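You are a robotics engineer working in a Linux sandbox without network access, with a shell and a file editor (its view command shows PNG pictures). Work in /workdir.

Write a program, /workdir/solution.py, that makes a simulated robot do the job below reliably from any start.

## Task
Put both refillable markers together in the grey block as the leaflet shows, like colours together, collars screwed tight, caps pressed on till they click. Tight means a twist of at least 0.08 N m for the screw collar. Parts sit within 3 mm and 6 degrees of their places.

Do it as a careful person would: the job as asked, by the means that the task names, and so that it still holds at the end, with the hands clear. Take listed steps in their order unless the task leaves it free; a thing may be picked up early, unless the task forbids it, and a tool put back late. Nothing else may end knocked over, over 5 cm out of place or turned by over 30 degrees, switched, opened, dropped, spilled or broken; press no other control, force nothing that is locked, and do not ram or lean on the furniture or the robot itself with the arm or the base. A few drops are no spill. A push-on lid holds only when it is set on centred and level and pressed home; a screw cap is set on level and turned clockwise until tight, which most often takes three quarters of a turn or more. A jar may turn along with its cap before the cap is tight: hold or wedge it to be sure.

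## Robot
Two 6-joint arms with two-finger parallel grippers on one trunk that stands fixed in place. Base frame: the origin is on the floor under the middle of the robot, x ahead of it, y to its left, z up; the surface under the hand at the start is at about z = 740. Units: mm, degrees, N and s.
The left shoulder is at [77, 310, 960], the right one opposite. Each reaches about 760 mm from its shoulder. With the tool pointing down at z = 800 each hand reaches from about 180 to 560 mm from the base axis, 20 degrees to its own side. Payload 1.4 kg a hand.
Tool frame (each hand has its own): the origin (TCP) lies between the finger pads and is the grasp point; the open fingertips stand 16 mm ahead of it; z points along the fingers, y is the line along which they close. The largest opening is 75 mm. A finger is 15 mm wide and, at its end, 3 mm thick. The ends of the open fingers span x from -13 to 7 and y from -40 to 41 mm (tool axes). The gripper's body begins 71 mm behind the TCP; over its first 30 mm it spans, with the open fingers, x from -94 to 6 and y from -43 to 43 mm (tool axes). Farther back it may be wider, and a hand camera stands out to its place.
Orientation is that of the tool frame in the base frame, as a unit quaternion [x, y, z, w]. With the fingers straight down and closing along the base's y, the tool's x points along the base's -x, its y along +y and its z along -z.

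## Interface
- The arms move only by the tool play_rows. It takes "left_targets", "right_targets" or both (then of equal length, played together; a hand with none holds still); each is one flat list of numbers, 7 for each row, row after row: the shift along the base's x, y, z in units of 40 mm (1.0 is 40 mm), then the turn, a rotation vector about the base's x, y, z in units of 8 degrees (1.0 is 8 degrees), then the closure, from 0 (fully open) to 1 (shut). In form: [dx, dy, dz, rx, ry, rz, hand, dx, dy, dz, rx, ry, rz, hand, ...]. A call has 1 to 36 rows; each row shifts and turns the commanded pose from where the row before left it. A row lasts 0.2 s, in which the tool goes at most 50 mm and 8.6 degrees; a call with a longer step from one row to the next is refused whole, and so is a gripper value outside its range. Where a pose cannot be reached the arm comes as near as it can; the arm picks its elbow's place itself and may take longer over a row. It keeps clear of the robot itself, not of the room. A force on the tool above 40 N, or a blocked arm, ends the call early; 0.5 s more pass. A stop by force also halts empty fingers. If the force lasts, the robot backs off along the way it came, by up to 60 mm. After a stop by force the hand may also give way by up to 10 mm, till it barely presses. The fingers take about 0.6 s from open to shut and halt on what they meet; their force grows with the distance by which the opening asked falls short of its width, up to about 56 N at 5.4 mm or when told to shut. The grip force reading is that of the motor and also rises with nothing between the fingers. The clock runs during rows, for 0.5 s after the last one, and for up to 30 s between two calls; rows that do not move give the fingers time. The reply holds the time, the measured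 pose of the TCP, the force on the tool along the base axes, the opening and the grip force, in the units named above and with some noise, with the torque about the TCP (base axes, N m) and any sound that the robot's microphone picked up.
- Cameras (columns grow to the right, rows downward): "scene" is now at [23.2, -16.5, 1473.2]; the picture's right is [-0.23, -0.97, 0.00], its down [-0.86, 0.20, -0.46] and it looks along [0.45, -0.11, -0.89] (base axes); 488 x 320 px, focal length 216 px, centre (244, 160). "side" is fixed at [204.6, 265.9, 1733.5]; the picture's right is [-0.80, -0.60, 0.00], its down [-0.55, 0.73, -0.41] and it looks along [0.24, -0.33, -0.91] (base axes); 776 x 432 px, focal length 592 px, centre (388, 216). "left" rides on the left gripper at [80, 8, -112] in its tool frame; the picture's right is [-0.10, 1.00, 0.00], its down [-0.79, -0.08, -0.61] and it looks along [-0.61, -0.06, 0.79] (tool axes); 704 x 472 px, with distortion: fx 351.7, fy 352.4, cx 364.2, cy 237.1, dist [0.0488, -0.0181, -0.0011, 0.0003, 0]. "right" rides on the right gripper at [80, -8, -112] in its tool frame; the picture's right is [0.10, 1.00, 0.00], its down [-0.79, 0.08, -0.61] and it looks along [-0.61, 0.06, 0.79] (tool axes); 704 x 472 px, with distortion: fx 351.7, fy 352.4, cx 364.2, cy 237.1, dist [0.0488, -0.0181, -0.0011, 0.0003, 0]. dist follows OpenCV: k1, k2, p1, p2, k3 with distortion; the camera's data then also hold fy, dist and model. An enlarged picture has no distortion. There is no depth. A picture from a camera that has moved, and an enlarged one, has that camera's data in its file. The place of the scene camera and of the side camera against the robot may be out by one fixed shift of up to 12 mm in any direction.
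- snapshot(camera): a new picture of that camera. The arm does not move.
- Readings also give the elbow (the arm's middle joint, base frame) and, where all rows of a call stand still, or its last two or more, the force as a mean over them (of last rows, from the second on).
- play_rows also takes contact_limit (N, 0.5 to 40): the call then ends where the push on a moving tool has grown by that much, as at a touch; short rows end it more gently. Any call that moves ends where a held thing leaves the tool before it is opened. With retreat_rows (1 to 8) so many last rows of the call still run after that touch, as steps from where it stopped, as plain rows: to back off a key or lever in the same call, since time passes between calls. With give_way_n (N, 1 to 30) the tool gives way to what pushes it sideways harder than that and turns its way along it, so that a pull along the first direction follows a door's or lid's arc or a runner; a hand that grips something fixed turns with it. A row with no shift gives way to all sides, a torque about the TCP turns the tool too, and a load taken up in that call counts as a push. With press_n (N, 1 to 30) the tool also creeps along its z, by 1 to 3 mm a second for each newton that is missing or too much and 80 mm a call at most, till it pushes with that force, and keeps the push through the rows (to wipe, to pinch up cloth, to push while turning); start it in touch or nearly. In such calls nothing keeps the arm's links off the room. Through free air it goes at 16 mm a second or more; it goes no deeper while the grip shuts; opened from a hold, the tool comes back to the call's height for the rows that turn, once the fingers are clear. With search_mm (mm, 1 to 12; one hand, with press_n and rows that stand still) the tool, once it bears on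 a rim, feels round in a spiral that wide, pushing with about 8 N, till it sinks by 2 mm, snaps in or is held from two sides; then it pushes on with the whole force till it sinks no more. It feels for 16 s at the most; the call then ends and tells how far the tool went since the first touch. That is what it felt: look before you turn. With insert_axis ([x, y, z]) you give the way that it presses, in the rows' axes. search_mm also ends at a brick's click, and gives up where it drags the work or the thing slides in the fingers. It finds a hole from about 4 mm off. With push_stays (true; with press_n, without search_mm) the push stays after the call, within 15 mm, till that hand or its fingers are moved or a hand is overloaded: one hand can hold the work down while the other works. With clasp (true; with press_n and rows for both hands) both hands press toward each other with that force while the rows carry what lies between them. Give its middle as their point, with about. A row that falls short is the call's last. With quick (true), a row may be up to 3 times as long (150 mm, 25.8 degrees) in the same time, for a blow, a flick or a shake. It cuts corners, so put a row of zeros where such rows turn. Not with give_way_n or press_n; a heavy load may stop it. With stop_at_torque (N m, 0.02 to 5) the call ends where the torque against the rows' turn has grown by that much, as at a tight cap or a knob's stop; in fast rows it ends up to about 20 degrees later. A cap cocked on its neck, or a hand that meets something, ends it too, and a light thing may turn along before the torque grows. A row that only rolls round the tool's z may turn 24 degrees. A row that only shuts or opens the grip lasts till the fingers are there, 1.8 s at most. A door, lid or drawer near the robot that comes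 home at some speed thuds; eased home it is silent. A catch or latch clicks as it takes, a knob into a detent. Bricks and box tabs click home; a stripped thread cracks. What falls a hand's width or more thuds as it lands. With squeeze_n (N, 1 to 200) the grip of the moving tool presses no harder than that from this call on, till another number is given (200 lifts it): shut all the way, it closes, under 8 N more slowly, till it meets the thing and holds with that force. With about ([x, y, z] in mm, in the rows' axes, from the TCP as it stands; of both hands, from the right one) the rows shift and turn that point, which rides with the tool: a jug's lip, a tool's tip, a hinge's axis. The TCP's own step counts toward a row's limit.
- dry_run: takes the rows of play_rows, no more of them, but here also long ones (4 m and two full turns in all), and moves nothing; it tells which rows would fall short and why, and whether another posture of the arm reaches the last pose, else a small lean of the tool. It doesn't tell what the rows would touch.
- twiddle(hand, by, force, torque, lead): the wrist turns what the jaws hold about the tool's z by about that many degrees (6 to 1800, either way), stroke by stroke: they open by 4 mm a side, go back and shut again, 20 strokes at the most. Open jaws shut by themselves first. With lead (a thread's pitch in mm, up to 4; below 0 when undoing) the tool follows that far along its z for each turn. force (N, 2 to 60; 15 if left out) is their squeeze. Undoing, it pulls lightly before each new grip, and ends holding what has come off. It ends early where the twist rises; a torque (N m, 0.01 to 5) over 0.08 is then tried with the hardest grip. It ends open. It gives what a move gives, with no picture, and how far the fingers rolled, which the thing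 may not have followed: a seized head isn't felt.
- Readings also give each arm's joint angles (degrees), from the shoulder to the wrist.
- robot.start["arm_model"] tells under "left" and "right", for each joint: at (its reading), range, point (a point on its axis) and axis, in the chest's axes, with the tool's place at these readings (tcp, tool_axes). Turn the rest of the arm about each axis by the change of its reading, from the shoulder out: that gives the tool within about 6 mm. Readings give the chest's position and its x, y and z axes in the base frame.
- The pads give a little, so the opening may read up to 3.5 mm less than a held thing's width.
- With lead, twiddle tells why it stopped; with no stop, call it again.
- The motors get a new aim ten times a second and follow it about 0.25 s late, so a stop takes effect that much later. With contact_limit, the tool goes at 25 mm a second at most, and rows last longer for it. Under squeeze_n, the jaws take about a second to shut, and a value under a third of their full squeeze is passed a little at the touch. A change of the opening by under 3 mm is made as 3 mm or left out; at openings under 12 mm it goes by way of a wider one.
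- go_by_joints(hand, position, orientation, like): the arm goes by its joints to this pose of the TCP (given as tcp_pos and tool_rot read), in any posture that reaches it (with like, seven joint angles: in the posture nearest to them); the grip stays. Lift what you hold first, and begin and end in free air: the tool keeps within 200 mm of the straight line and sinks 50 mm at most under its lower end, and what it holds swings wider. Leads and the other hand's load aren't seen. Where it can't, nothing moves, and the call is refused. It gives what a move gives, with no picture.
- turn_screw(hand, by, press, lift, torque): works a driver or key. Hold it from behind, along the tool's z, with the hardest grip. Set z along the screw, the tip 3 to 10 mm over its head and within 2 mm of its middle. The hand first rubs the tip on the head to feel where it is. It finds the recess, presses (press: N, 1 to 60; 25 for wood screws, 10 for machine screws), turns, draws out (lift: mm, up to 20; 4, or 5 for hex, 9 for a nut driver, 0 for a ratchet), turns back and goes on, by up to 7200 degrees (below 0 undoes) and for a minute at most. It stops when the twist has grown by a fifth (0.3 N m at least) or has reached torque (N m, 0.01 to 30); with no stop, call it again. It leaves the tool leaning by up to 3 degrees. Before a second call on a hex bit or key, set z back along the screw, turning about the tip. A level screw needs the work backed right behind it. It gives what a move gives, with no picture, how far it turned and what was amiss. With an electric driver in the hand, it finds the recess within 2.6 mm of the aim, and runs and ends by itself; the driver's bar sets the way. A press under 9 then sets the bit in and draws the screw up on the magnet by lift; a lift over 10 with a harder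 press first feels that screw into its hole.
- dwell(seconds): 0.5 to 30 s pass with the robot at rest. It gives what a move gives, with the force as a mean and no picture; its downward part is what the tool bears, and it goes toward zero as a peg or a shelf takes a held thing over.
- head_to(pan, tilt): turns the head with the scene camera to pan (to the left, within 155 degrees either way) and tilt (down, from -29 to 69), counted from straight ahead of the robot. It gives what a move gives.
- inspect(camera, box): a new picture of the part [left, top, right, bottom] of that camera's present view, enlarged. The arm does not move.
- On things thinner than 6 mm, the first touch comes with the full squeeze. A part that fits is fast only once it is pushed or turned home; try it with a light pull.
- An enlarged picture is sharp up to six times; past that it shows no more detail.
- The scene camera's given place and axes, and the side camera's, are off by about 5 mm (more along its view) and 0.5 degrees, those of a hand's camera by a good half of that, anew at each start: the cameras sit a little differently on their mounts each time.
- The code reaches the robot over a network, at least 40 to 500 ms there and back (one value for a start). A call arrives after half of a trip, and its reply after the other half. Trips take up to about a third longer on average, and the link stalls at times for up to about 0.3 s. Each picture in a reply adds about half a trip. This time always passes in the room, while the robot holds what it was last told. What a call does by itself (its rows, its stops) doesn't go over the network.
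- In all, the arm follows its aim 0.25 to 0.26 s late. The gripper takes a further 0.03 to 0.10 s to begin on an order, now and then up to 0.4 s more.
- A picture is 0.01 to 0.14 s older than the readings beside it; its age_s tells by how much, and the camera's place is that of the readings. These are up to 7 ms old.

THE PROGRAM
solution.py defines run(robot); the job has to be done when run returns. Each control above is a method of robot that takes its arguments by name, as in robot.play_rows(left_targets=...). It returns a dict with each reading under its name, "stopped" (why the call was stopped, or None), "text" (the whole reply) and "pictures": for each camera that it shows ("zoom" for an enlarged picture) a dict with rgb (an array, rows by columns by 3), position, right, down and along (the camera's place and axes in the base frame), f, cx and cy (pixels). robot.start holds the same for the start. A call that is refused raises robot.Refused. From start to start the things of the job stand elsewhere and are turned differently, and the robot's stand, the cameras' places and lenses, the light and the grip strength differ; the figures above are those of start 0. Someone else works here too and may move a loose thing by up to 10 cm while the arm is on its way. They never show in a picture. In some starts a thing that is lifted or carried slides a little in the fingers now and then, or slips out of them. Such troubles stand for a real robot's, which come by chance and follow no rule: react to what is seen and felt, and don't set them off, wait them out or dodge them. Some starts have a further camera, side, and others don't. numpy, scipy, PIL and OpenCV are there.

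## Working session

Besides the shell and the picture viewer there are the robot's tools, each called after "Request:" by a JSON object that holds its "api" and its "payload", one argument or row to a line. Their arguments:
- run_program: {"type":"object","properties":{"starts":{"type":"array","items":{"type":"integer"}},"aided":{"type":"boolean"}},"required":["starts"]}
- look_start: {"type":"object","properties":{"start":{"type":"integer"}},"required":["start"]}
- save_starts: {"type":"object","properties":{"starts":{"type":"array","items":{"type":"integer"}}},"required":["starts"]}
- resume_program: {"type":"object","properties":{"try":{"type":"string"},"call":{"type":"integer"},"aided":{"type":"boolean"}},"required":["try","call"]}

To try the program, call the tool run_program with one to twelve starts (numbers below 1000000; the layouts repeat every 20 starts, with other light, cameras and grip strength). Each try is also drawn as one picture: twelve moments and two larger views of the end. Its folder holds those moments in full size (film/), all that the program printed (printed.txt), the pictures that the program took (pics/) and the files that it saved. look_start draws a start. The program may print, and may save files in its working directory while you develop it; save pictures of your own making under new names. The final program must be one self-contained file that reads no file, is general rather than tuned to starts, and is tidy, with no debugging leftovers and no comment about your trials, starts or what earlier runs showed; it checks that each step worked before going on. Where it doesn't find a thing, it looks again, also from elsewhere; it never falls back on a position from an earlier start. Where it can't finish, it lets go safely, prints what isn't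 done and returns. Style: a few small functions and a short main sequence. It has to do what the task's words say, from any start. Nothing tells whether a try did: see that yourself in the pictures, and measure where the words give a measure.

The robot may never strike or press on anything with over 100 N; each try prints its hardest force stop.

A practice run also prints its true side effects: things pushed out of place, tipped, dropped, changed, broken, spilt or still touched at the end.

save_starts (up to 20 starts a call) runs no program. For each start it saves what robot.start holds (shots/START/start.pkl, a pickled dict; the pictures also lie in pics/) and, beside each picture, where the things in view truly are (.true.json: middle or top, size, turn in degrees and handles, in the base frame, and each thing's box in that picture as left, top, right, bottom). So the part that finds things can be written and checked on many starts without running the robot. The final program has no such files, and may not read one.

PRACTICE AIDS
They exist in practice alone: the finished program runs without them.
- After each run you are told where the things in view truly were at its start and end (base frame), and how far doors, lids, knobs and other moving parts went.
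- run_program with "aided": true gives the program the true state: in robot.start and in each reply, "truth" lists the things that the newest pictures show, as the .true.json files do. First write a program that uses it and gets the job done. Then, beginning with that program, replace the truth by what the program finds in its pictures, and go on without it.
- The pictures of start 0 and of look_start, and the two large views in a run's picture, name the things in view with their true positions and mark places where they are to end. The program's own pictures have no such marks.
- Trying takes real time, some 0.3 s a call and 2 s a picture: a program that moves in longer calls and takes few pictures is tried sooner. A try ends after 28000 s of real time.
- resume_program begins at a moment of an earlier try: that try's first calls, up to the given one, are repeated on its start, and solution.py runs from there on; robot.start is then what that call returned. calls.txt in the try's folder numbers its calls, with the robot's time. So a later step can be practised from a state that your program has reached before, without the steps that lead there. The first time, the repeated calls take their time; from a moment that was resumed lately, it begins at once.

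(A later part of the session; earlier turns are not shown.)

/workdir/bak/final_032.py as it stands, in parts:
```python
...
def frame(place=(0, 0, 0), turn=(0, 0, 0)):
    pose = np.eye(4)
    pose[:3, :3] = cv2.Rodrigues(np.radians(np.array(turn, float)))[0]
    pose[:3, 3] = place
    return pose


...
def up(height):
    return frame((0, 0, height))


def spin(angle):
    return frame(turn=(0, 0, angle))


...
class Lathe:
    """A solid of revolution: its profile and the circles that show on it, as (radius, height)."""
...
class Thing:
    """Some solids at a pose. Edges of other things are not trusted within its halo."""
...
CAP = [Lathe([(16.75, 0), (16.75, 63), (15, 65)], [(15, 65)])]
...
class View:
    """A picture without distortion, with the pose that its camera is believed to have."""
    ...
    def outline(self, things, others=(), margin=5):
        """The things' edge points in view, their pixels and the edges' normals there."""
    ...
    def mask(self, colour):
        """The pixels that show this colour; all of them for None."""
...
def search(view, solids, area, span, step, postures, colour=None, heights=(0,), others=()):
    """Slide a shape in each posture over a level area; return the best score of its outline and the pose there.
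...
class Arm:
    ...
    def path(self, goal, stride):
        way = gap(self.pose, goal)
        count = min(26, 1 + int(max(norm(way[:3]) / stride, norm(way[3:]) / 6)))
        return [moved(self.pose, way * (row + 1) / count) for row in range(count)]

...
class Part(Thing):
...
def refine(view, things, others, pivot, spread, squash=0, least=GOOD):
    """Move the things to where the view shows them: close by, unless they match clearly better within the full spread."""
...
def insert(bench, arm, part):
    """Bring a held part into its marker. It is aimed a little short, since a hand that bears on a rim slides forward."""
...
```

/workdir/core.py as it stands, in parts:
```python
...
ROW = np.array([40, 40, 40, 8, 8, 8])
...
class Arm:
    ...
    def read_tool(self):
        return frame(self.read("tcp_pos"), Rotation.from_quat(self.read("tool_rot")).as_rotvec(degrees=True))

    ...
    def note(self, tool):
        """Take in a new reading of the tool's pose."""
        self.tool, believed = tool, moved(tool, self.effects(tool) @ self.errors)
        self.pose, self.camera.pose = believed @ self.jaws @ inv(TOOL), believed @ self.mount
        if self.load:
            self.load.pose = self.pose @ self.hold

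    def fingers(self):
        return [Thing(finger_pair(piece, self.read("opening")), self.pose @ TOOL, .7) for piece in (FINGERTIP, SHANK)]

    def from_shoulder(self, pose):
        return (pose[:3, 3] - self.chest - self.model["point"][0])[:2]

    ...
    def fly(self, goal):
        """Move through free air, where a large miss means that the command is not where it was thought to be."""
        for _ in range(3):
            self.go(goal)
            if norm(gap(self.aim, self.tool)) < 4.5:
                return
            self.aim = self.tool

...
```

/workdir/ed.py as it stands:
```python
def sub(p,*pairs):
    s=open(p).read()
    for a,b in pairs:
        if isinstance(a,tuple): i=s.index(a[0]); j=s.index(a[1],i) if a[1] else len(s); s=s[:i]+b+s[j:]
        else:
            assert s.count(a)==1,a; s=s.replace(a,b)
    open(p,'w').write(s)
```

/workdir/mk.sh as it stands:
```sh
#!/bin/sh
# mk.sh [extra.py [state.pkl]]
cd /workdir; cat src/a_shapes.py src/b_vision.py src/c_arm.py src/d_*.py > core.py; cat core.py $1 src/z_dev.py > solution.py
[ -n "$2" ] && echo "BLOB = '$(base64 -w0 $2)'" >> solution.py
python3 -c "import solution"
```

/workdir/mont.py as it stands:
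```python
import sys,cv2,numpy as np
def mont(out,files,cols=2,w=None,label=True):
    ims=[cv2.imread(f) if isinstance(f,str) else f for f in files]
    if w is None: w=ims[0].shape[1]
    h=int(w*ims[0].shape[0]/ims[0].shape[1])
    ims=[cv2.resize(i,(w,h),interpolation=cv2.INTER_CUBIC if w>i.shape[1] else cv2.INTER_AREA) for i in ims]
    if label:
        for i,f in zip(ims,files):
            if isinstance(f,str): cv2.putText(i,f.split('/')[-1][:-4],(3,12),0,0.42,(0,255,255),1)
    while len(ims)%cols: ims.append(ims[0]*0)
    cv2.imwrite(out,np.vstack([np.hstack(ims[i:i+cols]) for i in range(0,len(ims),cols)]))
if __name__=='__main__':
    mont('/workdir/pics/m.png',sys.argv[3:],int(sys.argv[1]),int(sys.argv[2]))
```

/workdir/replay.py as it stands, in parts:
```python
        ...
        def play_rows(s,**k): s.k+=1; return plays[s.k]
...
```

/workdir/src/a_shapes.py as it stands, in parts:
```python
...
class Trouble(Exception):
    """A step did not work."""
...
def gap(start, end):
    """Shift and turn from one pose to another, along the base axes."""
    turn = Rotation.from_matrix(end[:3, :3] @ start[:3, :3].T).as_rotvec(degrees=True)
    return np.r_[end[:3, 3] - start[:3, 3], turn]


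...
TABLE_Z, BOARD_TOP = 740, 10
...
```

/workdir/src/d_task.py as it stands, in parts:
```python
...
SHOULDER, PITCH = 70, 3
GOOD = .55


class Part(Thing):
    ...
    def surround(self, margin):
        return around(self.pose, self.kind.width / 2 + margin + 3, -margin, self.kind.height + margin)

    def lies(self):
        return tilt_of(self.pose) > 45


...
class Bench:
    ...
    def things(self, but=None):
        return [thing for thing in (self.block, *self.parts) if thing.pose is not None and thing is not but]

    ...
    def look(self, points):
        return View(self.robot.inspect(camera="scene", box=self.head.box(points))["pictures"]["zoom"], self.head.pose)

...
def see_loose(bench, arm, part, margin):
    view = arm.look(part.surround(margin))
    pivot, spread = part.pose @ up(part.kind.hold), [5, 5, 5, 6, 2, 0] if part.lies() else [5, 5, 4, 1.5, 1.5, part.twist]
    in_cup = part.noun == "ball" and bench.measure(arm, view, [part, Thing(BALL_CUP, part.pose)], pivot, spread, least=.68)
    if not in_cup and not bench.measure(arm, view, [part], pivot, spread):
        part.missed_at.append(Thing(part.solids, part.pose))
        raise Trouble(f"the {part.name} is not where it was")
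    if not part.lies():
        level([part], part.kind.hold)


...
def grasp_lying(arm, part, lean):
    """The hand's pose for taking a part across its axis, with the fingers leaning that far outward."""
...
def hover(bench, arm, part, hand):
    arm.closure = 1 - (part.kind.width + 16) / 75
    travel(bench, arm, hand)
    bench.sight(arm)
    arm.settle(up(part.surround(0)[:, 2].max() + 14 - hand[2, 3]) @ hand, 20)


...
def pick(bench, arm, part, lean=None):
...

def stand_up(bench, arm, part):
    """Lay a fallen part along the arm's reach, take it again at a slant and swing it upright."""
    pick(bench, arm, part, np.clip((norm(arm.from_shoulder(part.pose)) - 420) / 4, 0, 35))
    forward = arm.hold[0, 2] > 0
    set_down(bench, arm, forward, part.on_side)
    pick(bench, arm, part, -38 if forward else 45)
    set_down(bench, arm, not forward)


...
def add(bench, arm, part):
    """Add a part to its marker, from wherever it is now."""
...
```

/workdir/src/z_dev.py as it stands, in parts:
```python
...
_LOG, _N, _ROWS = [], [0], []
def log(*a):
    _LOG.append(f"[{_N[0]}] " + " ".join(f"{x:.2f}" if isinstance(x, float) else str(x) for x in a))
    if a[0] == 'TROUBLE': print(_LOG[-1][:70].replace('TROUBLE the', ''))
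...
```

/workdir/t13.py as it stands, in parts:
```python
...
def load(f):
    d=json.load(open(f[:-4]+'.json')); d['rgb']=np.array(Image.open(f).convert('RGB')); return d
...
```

View /workdir/pics/m.png

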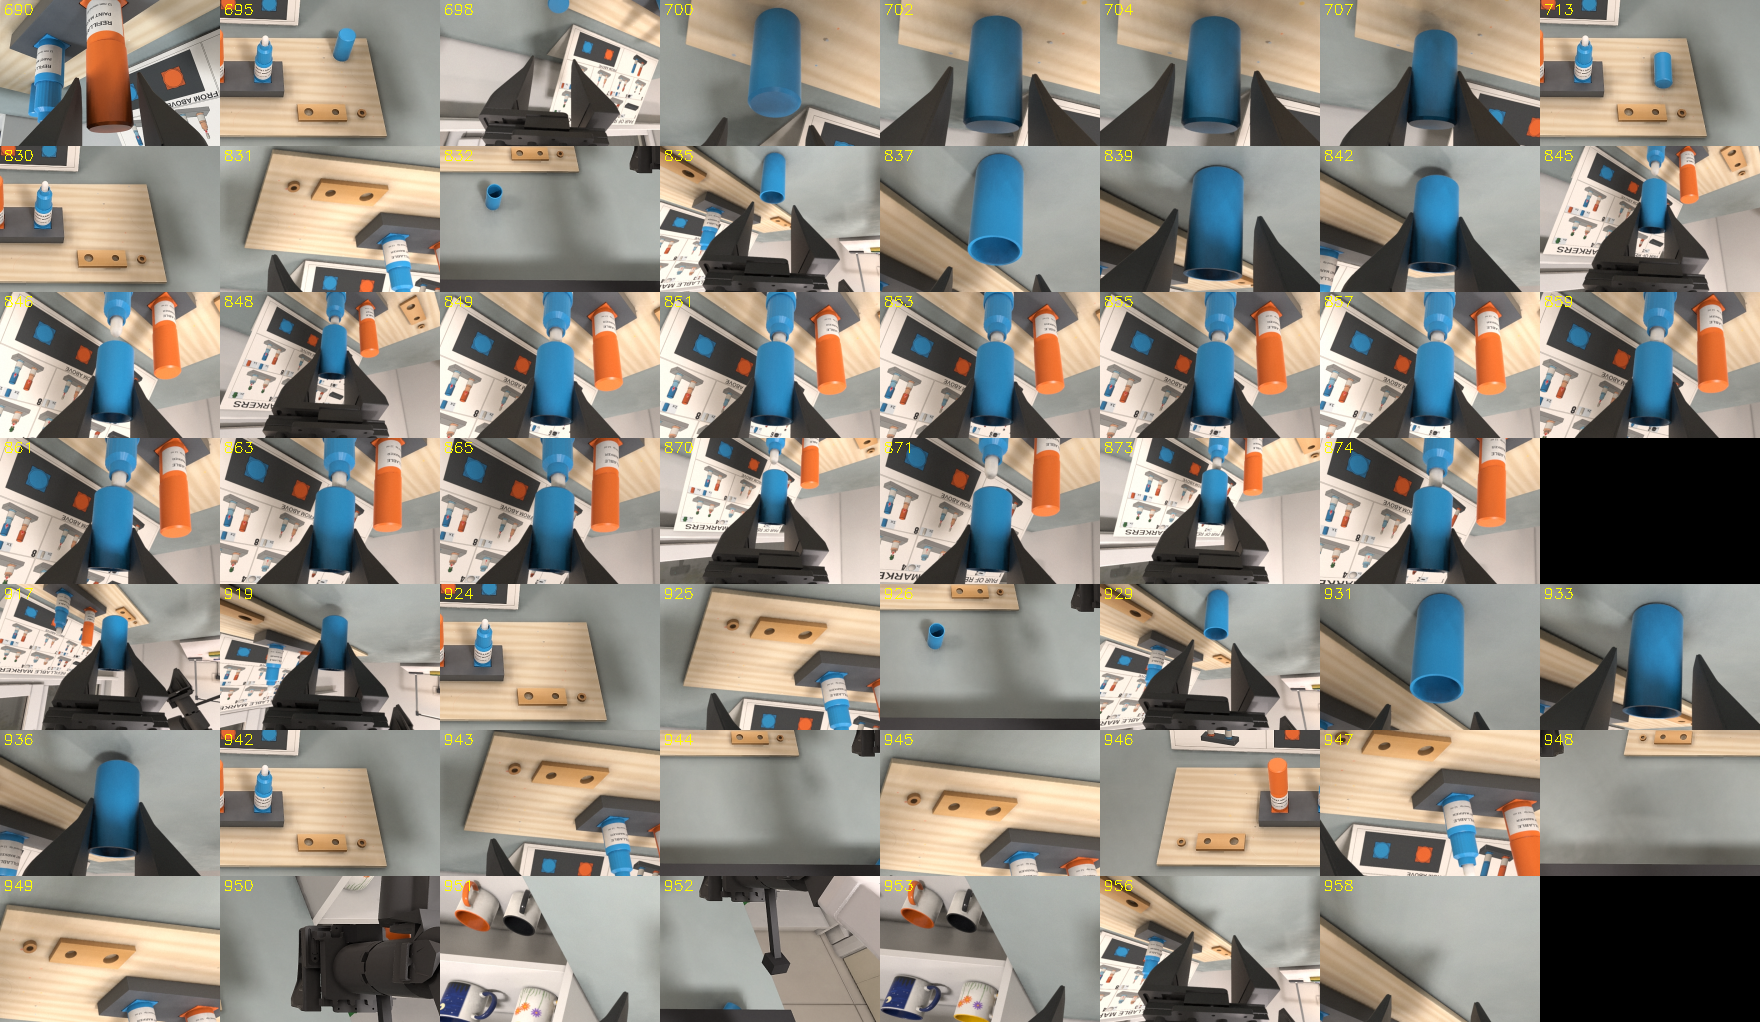

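```bash
cd /workdir && cat src/x5.py; cat > ph.py <<'EOF'
import sys,glob,re,json,cv2
from mont import mont
cols,w=map(int,sys.argv[1:3]); ims=[]
for run in sys.argv[3:]:
    calls=[int(l.split()[0]) for l in open(f'runs/{run}/calls.txt') if l.split()[-1] in('inspect','snapshot')]
    fs=sorted([f for f in glob.glob(f'runs/{run}/pics/*.png') if not f.split('/')[-1].startswith('000')],key=lambda f:int(f.split('/')[-1].split('_')[0]))
    for c,f in zip(calls,fs):
        if c>60 and json.load(open(f[:-3]+'json'))['position'][2]>1300:
            im=cv2.resize(cv2.imread(f),(w,w*2//3),interpolation=cv2.INTER_AREA); cv2.putText(im,f'{run[-3:]}:{c}',(3,14),0,.5,(0,255,255),1); ims.append(im)
mont('pics/m.png',ims,cols,w)
EOF
python3 ph.py 8 240 032_start128 032_start130 032_start132
```

```text
def drop(bench, arm, part, rnd):
    goal = hand_in_marker(bench, arm, (0, 0, part.kind.mouth + 15))
    tops = [p.surround(0)[:, 2].max() for p in bench.things(but=arm.load)[1:]]
    height = max(tops) + 15 + arm.pose[2, 3] - arm.load.surround(0)[:, 2].min()
    arm.fly(up(max(0, height - arm.pose[2, 3])) @ arm.pose)
    way = gap(arm.pose, up(max(0, height - goal[2, 3])) @ goal); n = 2 + int(norm(way[:3]) / 25); k = rnd.integers(1, n - 1)
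    rows = [float(x) for i in range(min(n, k + 2)) for x in (*way / n / ROW, arm.closure if i < k else 1 - (part.kind.width + 6) / 75)]
    arm.reply = bench.robot.play_rows(**{f"{arm.side}_targets": rows}); arm.note(arm.read_tool()); arm.aim = arm.tool
    log("DROP", part.name, arm.pose[:3, 3])
    raise Trouble("d")


def fetch_and_drop(bench, arm, part, rnd):
    fetch(bench, arm, part)
    drop(bench, arm, part, rnd)


def recover(bench, arm, part):
    if not arm.load:
        part.placed = False
        fetch(bench, arm, part)
    log("GOT", part.name, gap(np.eye(4), arm.hold @ up(part.kind.hold)))
    hand = hand_for(arm, frame((220, (690 + 0 * len(bench.gone)) * arm.sign, TABLE_Z + 30)))
    arm.fly(up(880 - arm.pose[2, 3]) @ arm.pose); arm.fly(up(880 - hand[2, 3]) @ hand); arm.fly(hand); arm.load = None; arm.grip(60)
    bench.gone.append(part); bench.parts.remove(part)


def run(robot):
    bench = Bench(robot); bench.gone = []
    rnd = np.random.default_rng(int(robot.start["pictures"]["scene"]["rgb"].sum()) % 9999)
    prepare(bench)
    order = [bench.parts[i] for i in rnd.permutation(14)[:6]]
    for part in bench.parts[:2]:
        if part not in order: install(bench, part)
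    for part in order:
        arm = bench.arms[part.colour]; n0 = _N[0]
        attempt(fetch_and_drop, bench, arm, part, rnd)
        any(attempt(free_hand, bench, arm, part, 1) for _ in range(3))
        for tries in range(1, 4):
            done = attempt(recover, bench, arm, part)
            any(attempt(free_hand, bench, arm, part, tries % 2) for _ in range(3))
            if done: break
        else:
            print("RESULT", part.name, False, n0, _N[0]); return
        print("OK", part.name, tries, n0, _N[0]); log("RESULT", part.name, done, tries)
```

View /workdir/pics/m.png

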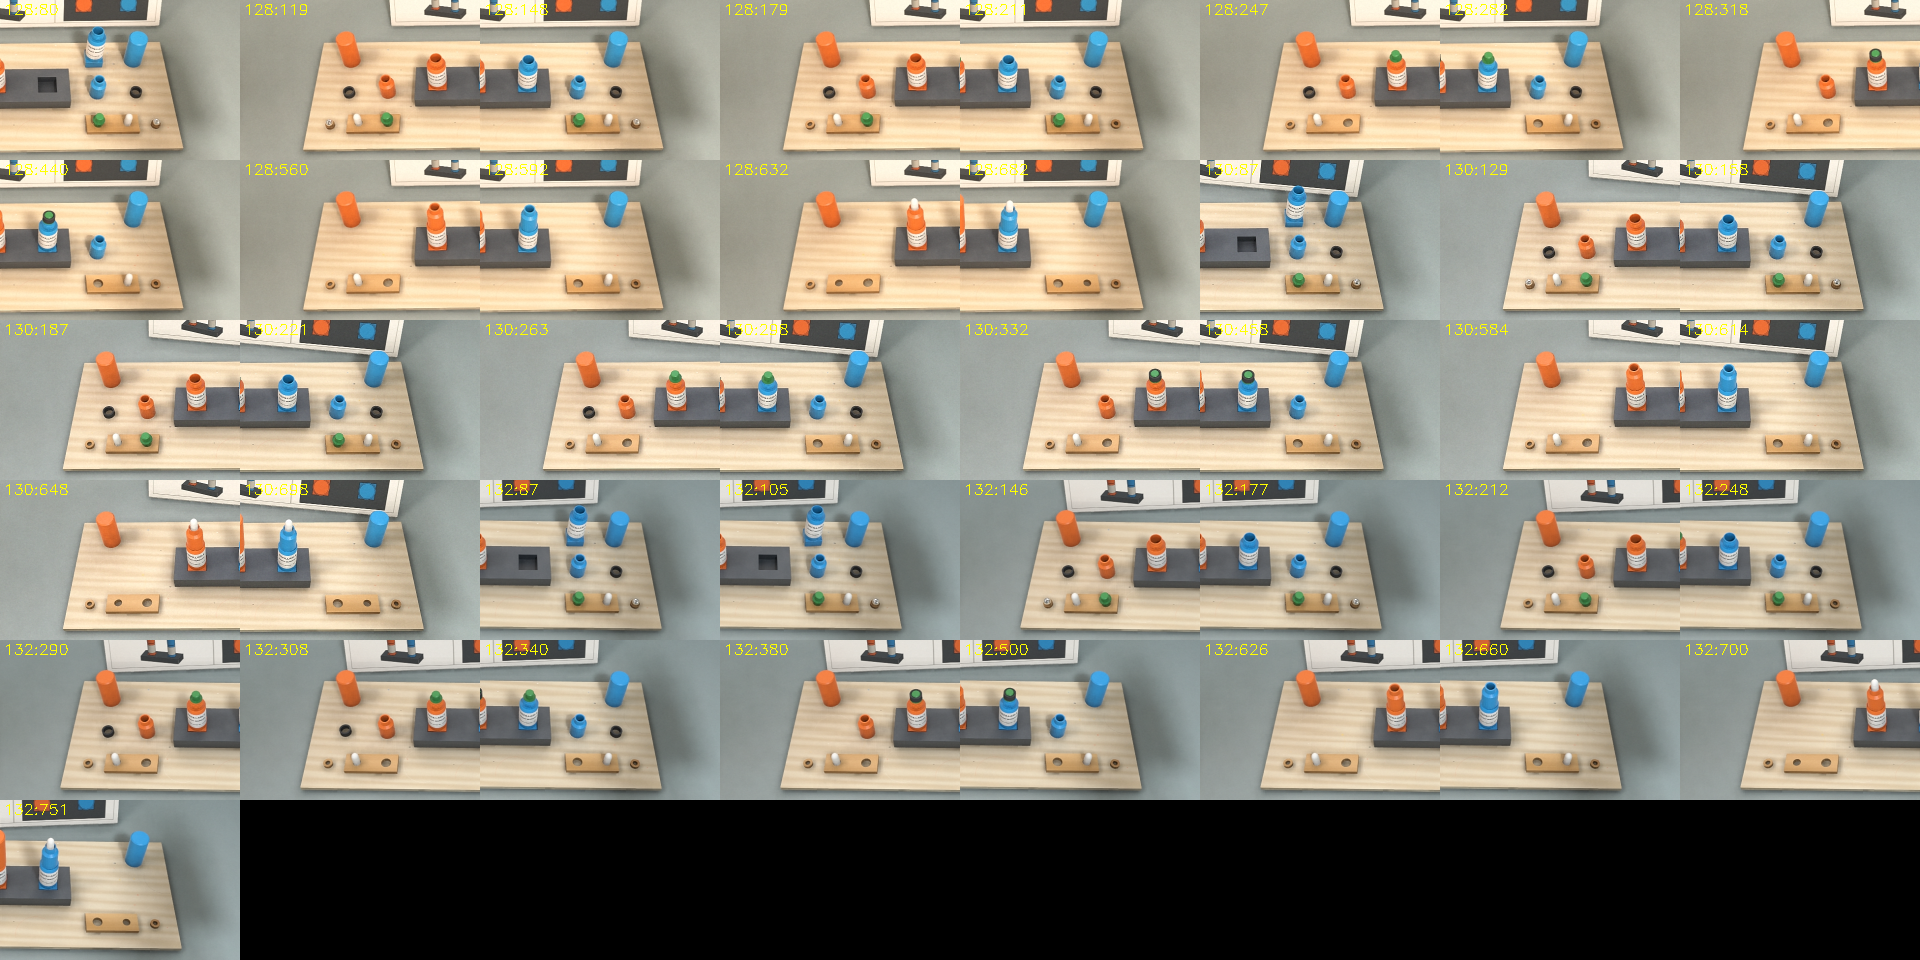

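```bash
cd /workdir && mkdir -p keep && cp -r runs/032_start136 keep/ && cat > t40.py <<'EOF'
import sys,glob,json,cv2,numpy as np
sys.path.insert(0,'bak')
from final_032 import *
from mont import mont
np.set_printoptions(suppress=True,precision=2)
def pics(run):
    calls=[int(l.split()[0]) for l in open(f'{run}/calls.txt') if l.split()[-1] in('inspect','snapshot')]
    fs=sorted([f for f in glob.glob(f'{run}/pics/*.png') if not f.split('/')[-1].startswith('000')],key=lambda f:int(f.split('/')[-1].split('_')[0]))
    return dict(zip(calls,fs))
def load(f):
    d=json.load(open(f[:-3]+'json')); d['rgb']=cv2.imread(f)[...,::-1].copy(); return View(d)
if __name__=='__main__':
  P=pics('keep/032_start136'); ims=[]
  CAP2=[Lathe([(16.75, 0), (16.75, 63), (15, 65)], [(15, 65)])]
  for c,ly,z in ((700,0,750),(702,0,750),(720,1,750),(722,1,750),(739,1,740),(741,1,740),(758,0,740),(760,0,740),(837,0,740),(839,0,740),(931,0,740),(933,0,740)):
    v=load(P[c]); p=Part('blue','cap')
    m=v.mask('blue'); ys,xs=np.nonzero(m); ray=v.pose[:3,:3]@np.r_[(np.array([xs.mean(),ys.mean()])-v.centre)/v.f,1]
    pt=v.pose[:3,3]+ray*(z+(17 if ly else 32)-v.pose[2,3])/ray[2]
    post=[spin(y)@p.on_side for y in range(-90,90,10)] if ly else [np.eye(4)]
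    s,p.pose=search(v,CAP,frame((*pt[:2],z)),(15,15),1,post)
    for _ in range(3): q=refine(v,[p],[],p.pose@up(32),[8,8,8,5,5,0],least=0)
    out=[]
    for flip in (np.eye(4),frame((0,0,65),(180,0,0))):
        t=Thing(CAP2,p.pose@flip)
        q=refine(v,[t],[],t.pose@up(32),[5,5,5,6,2,0] if ly else [5,5,4,1.5,1.5,0],least=0); out.append(round(q,2))
        im=v.rgb[...,::-1].copy()
        for x in v.outline([t])[1]: cv2.circle(im,tuple(int(c) for c in x*16),16,(255,0,255),-1,16,4)
        cv2.putText(im,f'{c} {q:.2f}',(5,30),0,1,(0,255,255),2); ims.append(im)
    print(c,out,p.pose[:3,2])
  mont('pics/m.png',ims,6,320)
EOF
python3 t40.py
```

```text
700 [np.float64(0.91), np.float64(0.82)] [ 0.05 -0.06  1.  ]
702 [np.float64(0.93), np.float64(0.73)] [ 0.05 -0.06  1.  ]
720 [np.float64(0.89), np.float64(0.96)] [ 0.98 -0.18 -0.06]
722 [np.float64(0.8), np.float64(0.95)] [ 0.98 -0.18 -0.06]
739 [np.float64(0.75), np.float64(0.79)] [ 0.84  0.54 -0.02]
741 [np.float64(0.92), np.float64(0.93)] [ 0.84  0.54 -0.  ]
758 [np.float64(0.82), np.float64(0.89)] [ 0.06 -0.06  1.  ]
760 [np.float64(0.87), np.float64(0.97)] [ 0.07 -0.04  1.  ]
837 [np.float64(0.88), np.float64(0.86)] [ 0.05 -0.06  1.  ]
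839 [np.float64(0.89), np.float64(0.92)] [ 0.07 -0.04  1.  ]
931 [np.float64(0.88), np.float64(0.84)] [ 0.05 -0.06  1.  ]
933 [np.float64(0.89), np.float64(0.93)] [ 0.07 -0.04  1.  ]
```

View /workdir/pics/m.png

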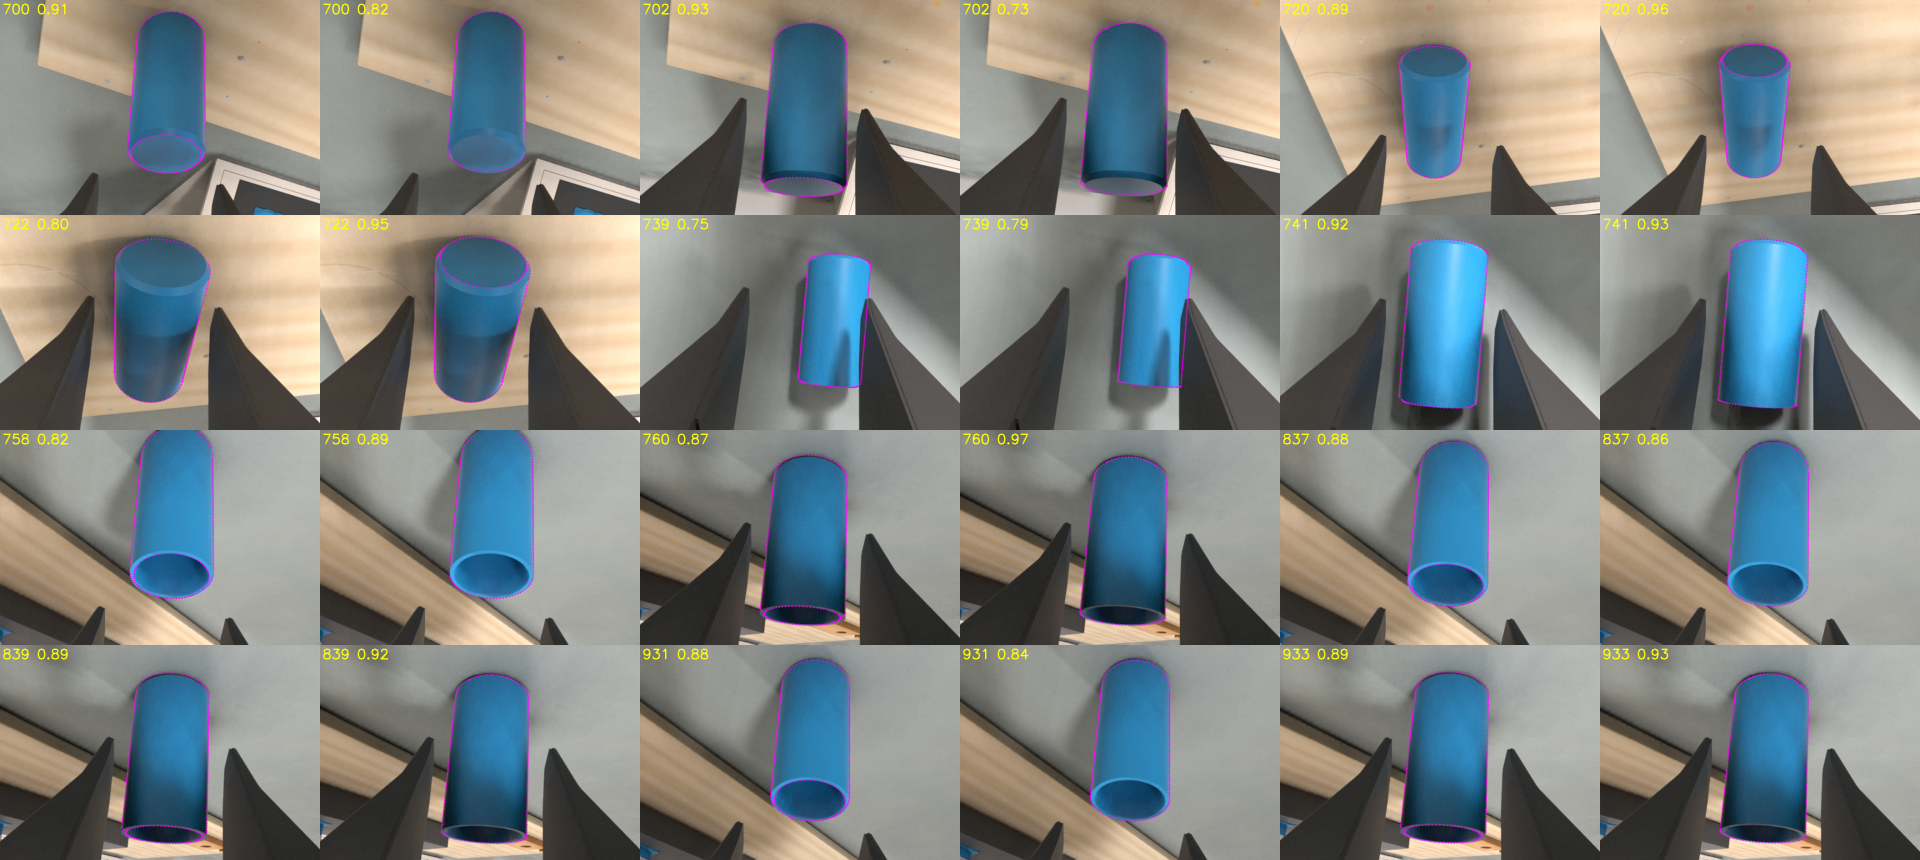

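```bash
cd /workdir && cat > t41.py <<'EOF'
from t40 import *
P=pics('keep/032_start136')
for c,ly,z in ((700,0,750),(702,0,750),(720,1,750),(722,1,750),(758,0,740),(760,0,740),(837,0,740),(839,0,740),(931,0,740),(933,0,740)):
    v=load(P[c]); p=Part('blue','cap')
    m=v.mask('blue'); ys,xs=np.nonzero(m); ray=v.pose[:3,:3]@np.r_[(np.array([xs.mean(),ys.mean()])-v.centre)/v.f,1]
    pt=v.pose[:3,3]+ray*(z+(17 if ly else 32)-v.pose[2,3])/ray[2]
    post=[spin(y)@p.on_side for y in range(-90,90,10)] if ly else [np.eye(4)]
    s,p.pose=search(v,CAP,frame((*pt[:2],z)),(15,15),1,post)
    for _ in range(3): q=refine(v,[p],[],p.pose@up(32),[8,8,8,5,5,0],least=0)
    out=[]
    for circ in ([(14.8,0)],[(15.1,0)],[(15.4,0)],[(15.1,0),(16.75,0)],[(15.1,0),(16.75,0),(16.75,63)]):
      CAP2=[Lathe([(16.75, 0), (16.75, 63), (15, 65)], [(15, 65)]+circ)]; o=[]
      for flip in (np.eye(4),frame((0,0,65),(180,0,0))):
        t=Thing(CAP2,p.pose@flip)
        for _ in range(2): q=refine(v,[t],[],t.pose@up(32),[5,5,5,6,2,0] if ly else [5,5,4,1.5,1.5,0],least=0)
        o.append(f'{q:.2f}')
      out.append('/'.join(o))
    print(c,*out)
EOF
python3 t41.py
```

```text
700 0.91/0.65 0.91/0.53 0.91/0.59 0.92/0.59 0.90/0.65
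702 0.93/0.67 0.93/0.69 0.93/0.66 0.93/0.58 0.91/0.54
720 0.67/1.00 0.79/1.00 0.68/1.00 0.69/0.99 0.68/0.97
722 0.71/0.93 0.77/0.93 0.66/0.93 0.62/0.95 0.65/0.95
758 0.82/0.95 0.82/0.97 0.82/0.91 0.84/0.97 0.74/0.97
760 0.87/0.89 0.87/0.89 0.87/0.89 0.86/0.87 0.78/0.86
837 0.88/0.97 0.88/0.99 0.88/0.93 0.89/0.99 0.80/0.99
839 0.89/0.87 0.89/0.87 0.89/0.86 0.87/0.85 0.80/0.84
931 0.88/0.98 0.88/1.00 0.88/0.94 0.90/0.99 0.81/0.99
933 0.89/0.89 0.89/0.89 0.89/0.89 0.88/0.86 0.80/0.85
```

```bash
cd /workdir && cat > t42.py <<'EOF'
from t40 import *
CAP2=[Lathe([(16.75, 0), (16.75, 63), (15, 65)], [(15.1, 0), (16.75, 0), (16.75, 63), (15, 65)])]
for s in range(127,137):
    P=pics(f'runs/032_start{s}'); out=[]
    for c,col,sg in ((8,'orange',1),(9,'blue',-1)):
        v=load(P[c])
        if v.pose[2,3]<1300: continue
        for S in (CAP,CAP2):
            q,pose=search(v,S,frame((540,170*sg,750)),(130,170),1.5,[np.eye(4)],col,(10,30,50)); out.append(f'{q:.2f}{pose[:2,3].round()}')
    print(s,*out)
v=load(pics('keep/032_start136')[713]); p=Part('blue','cap')
for S in (CAP,CAP2):
    for ys in (range(-90,90,10),range(90,270,10)):
        q,pose=search(v,S,frame((540,-170,750)),(130,170),1.5,[spin(y)@p.on_side for y in ys],'blue',(10,30,50)); print(round(q,2),pose[:3,2])
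EOF
python3 t42.py
```

```text
127 0.87[622. 207.] 0.86[622. 207.] 0.83[ 623. -218.] 0.84[ 623. -218.]
128 0.79[602. 216.] 0.79[602. 216.] 0.81[ 608. -204.] 0.81[ 608. -204.]
129 0.70[634. 224.] 0.71[634. 224.] 0.70[ 635. -212.] 0.72[ 635. -212.]
130 0.83[617. 208.] 0.83[617. 208.] 0.80[ 622. -218.] 0.81[ 622. -218.]
131 0.88[620. 214.] 0.87[620. 214.] 0.81[ 624. -211.] 0.82[ 624. -211.]
132 0.81[616. 216.] 0.81[616. 216.] 0.78[ 608. -205.] 0.80[ 608. -205.]
133 0.83[622. 210.] 0.78[622. 210.] 0.82[ 623. -216.] 0.84[ 623. -216.]
134 0.83[616. 213.] 0.83[616. 213.] 0.80[ 611. -206.] 0.81[ 611. -206.]
135 0.89[604. 201.] 0.88[604. 201.] 0.82[ 604. -217.] 0.84[ 605. -217.]
136 0.81[614. 202.] 0.82[614. 202.] 0.79[ 612. -223.] 0.80[ 612. -223.]
0.73 [ 0.98 -0.17  0.  ]
0.66 [-0.98  0.17  0.  ]
0.63 [ 0.98 -0.17  0.  ]
0.63 [-0.98  0.17  0.  ]
```

```bash
cd /workdir && python3 - <<'EOF'
from ed import sub
sub('src/a_shapes.py',('''(15, 65)], [(15, 65)])]''','''(15, 65)], [(15.1, 0), (16.75, 0), (16.75, 63), (15, 65)])]'''))
sub('src/d_task.py',
('''def stand_up(bench, arm, part):''','''def tell_ends(bench, arm, part):
    """See from near by which way round a part lies, since from afar one end may be taken for the other."""
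    half = part.kind.height / 2
    view, middle, others = arm.look(part.surround(14)), part.pose @ up(half), bench.things(but=part) + arm.fingers()
    ways = [Thing(part.solids, middle @ frame(turn=(turn, 0, 0)) @ up(-half)) for turn in (0, 180)]
    part.pose = max(ways, key=lambda way: refine(view, [way], others, middle, LYING_SPREAD)).pose
    log("ends", part.name, part.pose[:3, 2] @ middle[:3, 2])


def stand_up(bench, arm, part):'''),
('''    pick(bench, arm, part, np.clip((norm(arm.from_shoulder(part.pose)) - 420) / 4, 0, 35))
''','''    lean = np.clip((norm(arm.from_shoulder(part.pose)) - 420) / 4, 0, 35)
    hover(bench, arm, part, grasp_lying(arm, part, lean))
    tell_ends(bench, arm, part)
    pick(bench, arm, part, lean)
'''),
('''[5, 5, 5, 6, 2, 0] if part.lies()''','''LYING_SPREAD if part.lies()'''),
('''GOOD = .55
''','''LYING_SPREAD = [5, 5, 5, 6, 2, 0]
GOOD = .55
'''))
EOF
cat > src/x7.py <<'EOF'


_travel, _install, _todo, _rnd = travel, install, set(), [None]
CHANCE = dict(barrel=.4, ball=.3, valve=.6, ring=.6, collar=.8, nib=1, cap=1)


def travel(bench, arm, goal):
    part = arm.load
    if not part or part.name not in _todo:
        return _travel(bench, arm, goal)
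    _todo.discard(part.name); rnd = _rnd[0]
    beyond = max(arm.pose[0, 3], goal[0, 3]) + 105
    tops = [p.surround(0)[:, 2].max() for p in bench.things(but=part)[1:] if p.pose[0, 3] < beyond]
    height = max([TABLE_Z + 50, *tops]) + 15 + arm.pose[2, 3] - part.surround(0)[:, 2].min()
    top, rise = up(max(0, height - arm.pose[2, 3])) @ arm.pose, rnd.uniform() < .55
    if not rise: arm.fly(top)
    way = gap(arm.pose, top if rise else up(max(0, height - goal[2, 3])) @ goal); n = 2 + int(max(norm(way[:3]) / 25, norm(way[3:]) / 6)); k = rnd.integers(0, n - 1)
    rows = [float(x) for i in range(min(n, k + 2)) for x in (*way / n / ROW, arm.closure if i < k else 1 - (part.kind.width + 6) / 75)]
    arm.reply = bench.robot.play_rows(**{f"{arm.side}_targets": rows}); arm.note(arm.read_tool()); arm.aim = arm.tool
    log("DROP", part.name, rise, arm.pose[:3, 3])
    raise Trouble("d")


def install(bench, part):
    if _rnd[0] is None: _rnd[0] = np.random.default_rng(int(bench.robot.start["pictures"]["scene"]["rgb"].sum()) % 9999 + SEED)
    forced, n0 = _rnd[0].uniform() < CHANCE[part.noun], _N[0]
    if forced: _todo.add(part.name)
    _install(bench, part)
    log("RESULT", part.name, forced, part.done, n0, _N[0])
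    if not part.done: _print("FAILED", part.name, forced, n0, _N[0])


SEED = 0
_print = print
def print(*a):
    if not a[0].startswith(("Trouble", "[")): _print(*a)
EOF
./mk.sh src/x7.py
```

```text
(no output)
```

Request:
{"api": "run_program", "payload": {
  "starts": [101,104,107,112,118,136],
  "aided": true
}}

```text
start 101: the program ran to its end; ended at 967 s after 618 calls; force stops 0; side effects: none; picture: runs/033_start101/film.png
truly, at the start (base frame, mm): marker barrel middle [610.0, 135.0, 792.0], turned -90.0 degrees; mixing ball middle [470.0, 230.0, 760.0], turned -90.0 degrees; paint valve middle [470.0, 130.0, 765.0], turned -90.0 degrees; foam ring middle [535.0, 205.0, 755.0], turned -90.0 degrees; felt nib middle [470.0, 180.0, 767.0], turned -90.0 degrees; marker barrel middle [610.0, -135.0, 792.0], turned -90.0 degrees; mixing ball middle [470.0, -230.0, 760.0], turned -90.0 degrees; paint valve middle [470.0, -130.0, 765.0], turned -90.0 degrees; foam ring middle [535.0, -205.0, 755.0], turned -90.0 degrees; felt nib middle [470.0, -180.0, 767.0], turned -90.0 degrees; screw collar middle [537.0, 135.0, 771.0], turned -90.0 degrees; marker cap middle [610.0, 210.0, 782.0], turned -90.0 degrees; screw collar middle [537.0, -135.0, 771.0], turned -90.0 degrees; marker cap middle [610.0, -210.0, 782.0], turned -90.0 degrees; filling block middle [540.0, 0.0, 762.0], turned -90.0 degrees; marker ware board middle [540.0, 0.0, 749.0], turned -90.0 degrees
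truly, at the end (base frame, mm): marker barrel middle [539.0, 99.0, 766.0], turned -90.0 degrees; mixing ball middle [470.0, 229.0, 760.0], turned -90.0 degrees; paint valve middle [470.0, 129.0, 765.0], turned -90.0 degrees; foam ring middle [535.0, 204.0, 755.0], turned -90.0 degrees; felt nib middle [470.0, 179.0, 767.0], turned -90.0 degrees; marker barrel middle [541.0, -46.0, 801.0], turned -90.0 degrees; mixing ball middle [541.0, -45.0, 781.0], turned -63.0 degrees; paint valve middle [541.0, -46.0, 840.0], turned -80.0 degrees; foam ring middle [541.0, -46.0, 850.0], turned -59.0 degrees; felt nib middle [541.0, -46.0, 873.0], turned -82.0 degrees; screw collar middle [513.0, 159.0, 764.0], turned -127.0 degrees; marker cap middle [610.0, 209.0, 782.0], turned -90.0 degrees; screw collar middle [541.0, -46.0, 850.0], turned -86.0 degrees; marker cap middle [541.0, -46.0, 862.0], turned -68.0 degrees; filling block middle [540.0, -2.0, 762.0], turned -90.0 degrees; marker ware board middle [540.0, -1.0, 749.0], turned -90.0 degrees
FAILED orange barrel True 41 195
Not done: orange barrel, orange ball, orange valve, orange ring, orange collar, orange nib, orange cap

start 104: the program ran to its end; ended at 465 s after 371 calls; force stops 0; side effects: none; picture: runs/033_start104/film.png
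truly, at the start (base frame, mm): marker barrel middle [610.0, 135.0, 792.0], turned -90.0 degrees; mixing ball middle [470.0, 230.0, 760.0], turned -90.0 degrees; paint valve middle [470.0, 130.0, 765.0], turned -90.0 degrees; foam ring middle [535.0, 205.0, 755.0], turned -90.0 degrees; felt nib middle [470.0, 180.0, 767.0], turned -90.0 degrees; marker barrel middle [610.0, -135.0, 792.0], turned -90.0 degrees; mixing ball middle [470.0, -230.0, 760.0], turned -90.0 degrees; paint valve middle [470.0, -130.0, 765.0], turned -90.0 degrees; foam ring middle [535.0, -205.0, 755.0], turned -90.0 degrees; felt nib middle [470.0, -180.0, 767.0], turned -90.0 degrees; screw collar middle [537.0, 135.0, 771.0], turned -90.0 degrees; marker cap middle [610.0, 210.0, 782.0], turned -90.0 degrees; screw collar middle [537.0, -135.0, 771.0], turned -90.0 degrees; marker cap middle [610.0, -210.0, 782.0], turned -90.0 degrees
truly, at the end (base frame, mm): marker barrel middle [540.0, 45.0, 801.0], turned -90.0 degrees; mixing ball middle [540.0, 45.0, 781.0], turned -108.0 degrees; paint valve middle [468.0, 128.0, 767.0], turned -91.0 degrees; foam ring middle [535.0, 205.0, 755.0], turned -90.0 degrees; felt nib middle [470.0, 180.0, 767.0], turned -90.0 degrees; marker barrel middle [540.0, -44.0, 801.0], turned -90.0 degrees; mixing ball middle [715.0, -117.0, 746.0], turned -78.0 degrees; paint valve middle [470.0, -130.0, 765.0], turned -90.0 degrees; foam ring middle [535.0, -205.0, 755.0], turned -90.0 degrees; felt nib middle [470.0, -180.0, 767.0], turned -90.0 degrees; screw collar middle [537.0, 135.0, 771.0], turned -90.0 degrees; marker cap middle [610.0, 210.0, 782.0], turned -90.0 degrees; screw collar middle [537.0, -135.0, 771.0], turned -90.0 degrees;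 marker cap middle [610.0, -210.0, 782.0], turned -90.0 degrees; filling block middle [540.0, 0.0, 762.0], turned -90.0 degrees; marker ware board middle [540.0, 0.0, 749.0], turned -90.0 degrees
FAILED blue ball True 151 270
FAILED orange valve True 270 371
Not done: blue ball, orange valve, blue valve, orange ring, blue ring, orange collar, blue collar, orange nib, blue nib, orange cap, blue cap

start 107: the program ran to its end; ended at 1190 s after 780 calls; force stops 0; side effects: none; picture: runs/033_start107/film.png
truly, at the start (base frame, mm): marker barrel middle [610.0, 135.0, 792.0], turned -90.0 degrees; mixing ball middle [470.0, 230.0, 760.0], turned -90.0 degrees; paint valve middle [470.0, 130.0, 765.0], turned -90.0 degrees; foam ring middle [535.0, 205.0, 755.0], turned -90.0 degrees; felt nib middle [470.0, 180.0, 767.0], turned -90.0 degrees; marker barrel middle [610.0, -135.0, 792.0], turned -90.0 degrees; mixing ball middle [470.0, -230.0, 760.0], turned -90.0 degrees; paint valve middle [470.0, -130.0, 765.0], turned -90.0 degrees; foam ring middle [535.0, -205.0, 755.0], turned -90.0 degrees; felt nib middle [470.0, -180.0, 767.0], turned -90.0 degrees; screw collar middle [537.0, 135.0, 771.0], turned -90.0 degrees; marker cap middle [610.0, 210.0, 782.0], turned -90.0 degrees; screw collar middle [537.0, -135.0, 771.0], turned -90.0 degrees; marker cap middle [610.0, -210.0, 782.0], turned -90.0 degrees; filling block middle [540.0, 0.0, 762.0], turned -90.0 degrees; marker ware board middle [540.0, 0.0, 749.0], turned -90.0 degrees
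truly, at the end (base frame, mm): marker barrel middle [541.0, 40.0, 801.0], turned -90.0 degrees; mixing ball middle [540.0, 40.0, 781.0], turned -105.0 degrees; paint valve middle [541.0, 40.0, 840.0], turned -97.0 degrees; foam ring middle [541.0, 40.0, 850.0], turned -114.0 degrees; felt nib middle [542.0, 40.0, 873.0], turned -112.0 degrees; marker barrel middle [541.0, -50.0, 801.0], turned -90.0 degrees; paint valve middle [473.0, -127.0, 766.0], turned -126.0 degrees; foam ring middle [536.0, -209.0, 755.0], turned -90.0 degrees; felt nib middle [471.0, -184.0, 767.0], turned -90.0 degrees; screw collar middle [541.0, 40.0, 850.0], turned -104.0 degrees; marker cap middle [519.0, 96.0, 768.0], turned -94.0 degrees; screw collar middle [538.0, -139.0, 771.0], turned -90.0 degrees; marker cap middle [611.0, -213.0, 782.0], turned -90.0 degrees; filling block middle [541.0, -5.0, 762.0], turned -90.0 degrees; marker ware board middle [541.0, -4.0, 749.0], turned -90.0 degrees
FAILED blue valve True 284 374
FAILED orange cap True 618 780
Not done: blue valve, blue ring, blue collar, blue nib, orange cap, blue cap

start 112: the program ran to its end; ended at 1607 s after 969 calls; force stops 5, the hardest at 51 N; side effects: none; picture: runs/033_start112/film.png
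truly, at the start (base frame, mm): marker barrel middle [610.0, 135.0, 792.0], turned -90.0 degrees; mixing ball middle [470.0, 230.0, 760.0], turned -90.0 degrees; paint valve middle [470.0, 130.0, 765.0], turned -90.0 degrees; foam ring middle [535.0, 205.0, 755.0], turned -90.0 degrees; felt nib middle [470.0, 180.0, 767.0], turned -90.0 degrees; marker barrel middle [610.0, -135.0, 792.0], turned -90.0 degrees; mixing ball middle [470.0, -230.0, 760.0], turned -90.0 degrees; paint valve middle [470.0, -130.0, 765.0], turned -90.0 degrees; foam ring middle [535.0, -205.0, 755.0], turned -90.0 degrees; felt nib middle [470.0, -180.0, 767.0], turned -90.0 degrees; screw collar middle [537.0, 135.0, 771.0], turned -90.0 degrees; marker cap middle [610.0, 210.0, 782.0], turned -90.0 degrees; screw collar middle [537.0, -135.0, 771.0], turned -90.0 degrees; marker cap middle [610.0, -210.0, 782.0], turned -90.0 degrees; filling block middle [540.0, 0.0, 762.0], turned -90.0 degrees; marker ware board middle [540.0, 0.0, 749.0], turned -90.0 degrees
truly, at the end (base frame, mm): marker barrel middle [542.0, 43.0, 801.0], turned -89.0 degrees; mixing ball middle [542.0, 44.0, 781.0], turned -101.0 degrees; paint valve middle [542.0, 43.0, 840.0], turned -94.0 degrees; foam ring middle [542.0, 43.0, 850.0], turned -106.0 degrees; felt nib middle [507.0, 95.0, 755.0], turned -48.0 degrees; marker barrel middle [542.0, -47.0, 801.0], turned -90.0 degrees; mixing ball middle [544.0, -47.0, 781.0], turned -47.0 degrees; paint valve middle [543.0, -48.0, 840.0], turned -91.0 degrees; foam ring middle [543.0, -48.0, 850.0], turned -80.0 degrees; felt nib middle [542.0, -47.0, 873.0], turned -79.0 degrees; screw collar middle [542.0, 43.0, 850.0], turned -98.0 degrees; marker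 cap middle [612.0, 208.0, 782.0], turned -90.0 degrees; screw collar middle [542.0, -47.0, 850.0], turned 30.0 degrees; marker cap middle [542.0, -47.0, 862.0], turned -70.0 degrees; filling block middle [542.0, -3.0, 762.0], turned -90.0 degrees; marker ware board middle [542.0, -2.0, 749.0], turned -90.0 degrees
FAILED orange nib True 727 849
Not done: orange nib, orange cap

start 118: the program ran to its end; ended at 1022 s after 722 calls; force stops 5, the hardest at 51 N; side effects: none; picture: runs/033_start118/film.png
truly, at the start (base frame, mm): marker barrel middle [610.0, 135.0, 792.0], turned -90.0 degrees; mixing ball middle [470.0, 230.0, 760.0], turned -90.0 degrees; paint valve middle [470.0, 130.0, 765.0], turned -90.0 degrees; foam ring middle [535.0, 205.0, 755.0], turned -90.0 degrees; felt nib middle [470.0, 180.0, 767.0], turned -90.0 degrees; marker barrel middle [610.0, -135.0, 792.0], turned -90.0 degrees; mixing ball middle [470.0, -230.0, 760.0], turned -90.0 degrees; paint valve middle [470.0, -130.0, 765.0], turned -90.0 degrees; foam ring middle [535.0, -205.0, 755.0], turned -90.0 degrees; felt nib middle [470.0, -180.0, 767.0], turned -90.0 degrees; screw collar middle [537.0, 135.0, 771.0], turned -90.0 degrees; marker cap middle [610.0, 210.0, 782.0], turned -90.0 degrees; screw collar middle [537.0, -135.0, 771.0], turned -90.0 degrees; marker cap middle [610.0, -210.0, 782.0], turned -90.0 degrees
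truly, at the end (base frame, mm): marker barrel middle [542.0, 43.0, 801.0], turned -90.0 degrees; mixing ball middle [542.0, 43.0, 781.0], turned -108.0 degrees; paint valve middle [542.0, 43.0, 840.0], turned -95.0 degrees; foam ring middle [540.0, 94.0, 755.0], turned -103.0 degrees; felt nib middle [471.0, 179.0, 767.0], turned -90.0 degrees; marker barrel middle [541.0, -47.0, 801.0], turned -91.0 degrees; mixing ball middle [542.0, -47.0, 781.0], turned -66.0 degrees; paint valve middle [541.0, -46.0, 840.0], turned -90.0 degrees; foam ring middle [541.0, -46.0, 850.0], turned 85.0 degrees; felt nib middle [278.0, -179.0, 757.0], turned 19.0 degrees; screw collar middle [538.0, 134.0, 771.0], turned -90.0 degrees; marker cap middle [611.0, 209.0, 782.0], turned -90.0 degrees; screw collar middle [541.0, -47.0, 850.0], turned -82.0 degrees; marker cap middle [610.0, -202.0, 782.0], turned -81.0 degrees; filling block middle [541.0, -2.0, 762.0], turned -90.0 degrees; marker ware board middle [541.0, -1.0, 749.0], turned -90.0 degrees
FAILED orange ring True 294 391
FAILED blue nib True 578 722
Not done: orange ring, orange collar, orange nib, blue nib, orange cap, blue cap

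start 136: the program ran to its end; ended at 1212 s after 766 calls; force stops 0; side effects: none; picture: runs/033_start136/film.png
truly, at the start (base frame, mm): marker barrel middle [610.0, 135.0, 792.0], turned -90.0 degrees; paint valve middle [470.0, 130.0, 765.0], turned -90.0 degrees; foam ring middle [535.0, 205.0, 755.0], turned -90.0 degrees; felt nib middle [470.0, 180.0, 767.0], turned -90.0 degrees; marker barrel middle [610.0, -135.0, 792.0], turned -90.0 degrees; paint valve middle [470.0, -130.0, 765.0], turned -90.0 degrees; foam ring middle [535.0, -205.0, 755.0], turned -90.0 degrees; felt nib middle [470.0, -180.0, 767.0], turned -90.0 degrees; screw collar middle [537.0, 135.0, 771.0], turned -90.0 degrees; marker cap middle [610.0, 210.0, 782.0], turned -90.0 degrees; screw collar middle [537.0, -135.0, 771.0], turned -90.0 degrees; marker cap middle [610.0, -210.0, 782.0], turned -90.0 degrees
truly, at the end (base frame, mm): marker barrel middle [541.0, 45.0, 801.0], turned -89.0 degrees; paint valve middle [541.0, 45.0, 840.0], turned -91.0 degrees; foam ring middle [541.0, 45.0, 850.0], turned -105.0 degrees; felt nib middle [541.0, 45.0, 873.0], turned -25.0 degrees; marker barrel middle [541.0, -45.0, 801.0], turned -90.0 degrees; paint valve middle [470.0, -123.0, 766.0], turned -99.0 degrees; foam ring middle [535.0, -205.0, 755.0], turned -90.0 degrees; felt nib middle [470.0, -180.0, 767.0], turned -90.0 degrees; screw collar middle [541.0, 45.0, 850.0], turned -96.0 degrees; marker cap middle [541.0, 45.0, 862.0], turned -91.0 degrees; screw collar middle [537.0, -135.0, 771.0], turned -90.0 degrees; marker cap middle [610.0, -210.0, 782.0], turned -90.0 degrees; filling block middle [540.0, 0.0, 762.0], turned -90.0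 degrees; marker ware board middle [540.0, 0.0, 749.0], turned -90.0 degrees
FAILED blue valve True 283 365
Not done: blue valve, blue ring, blue collar, blue nib, blue cap
```

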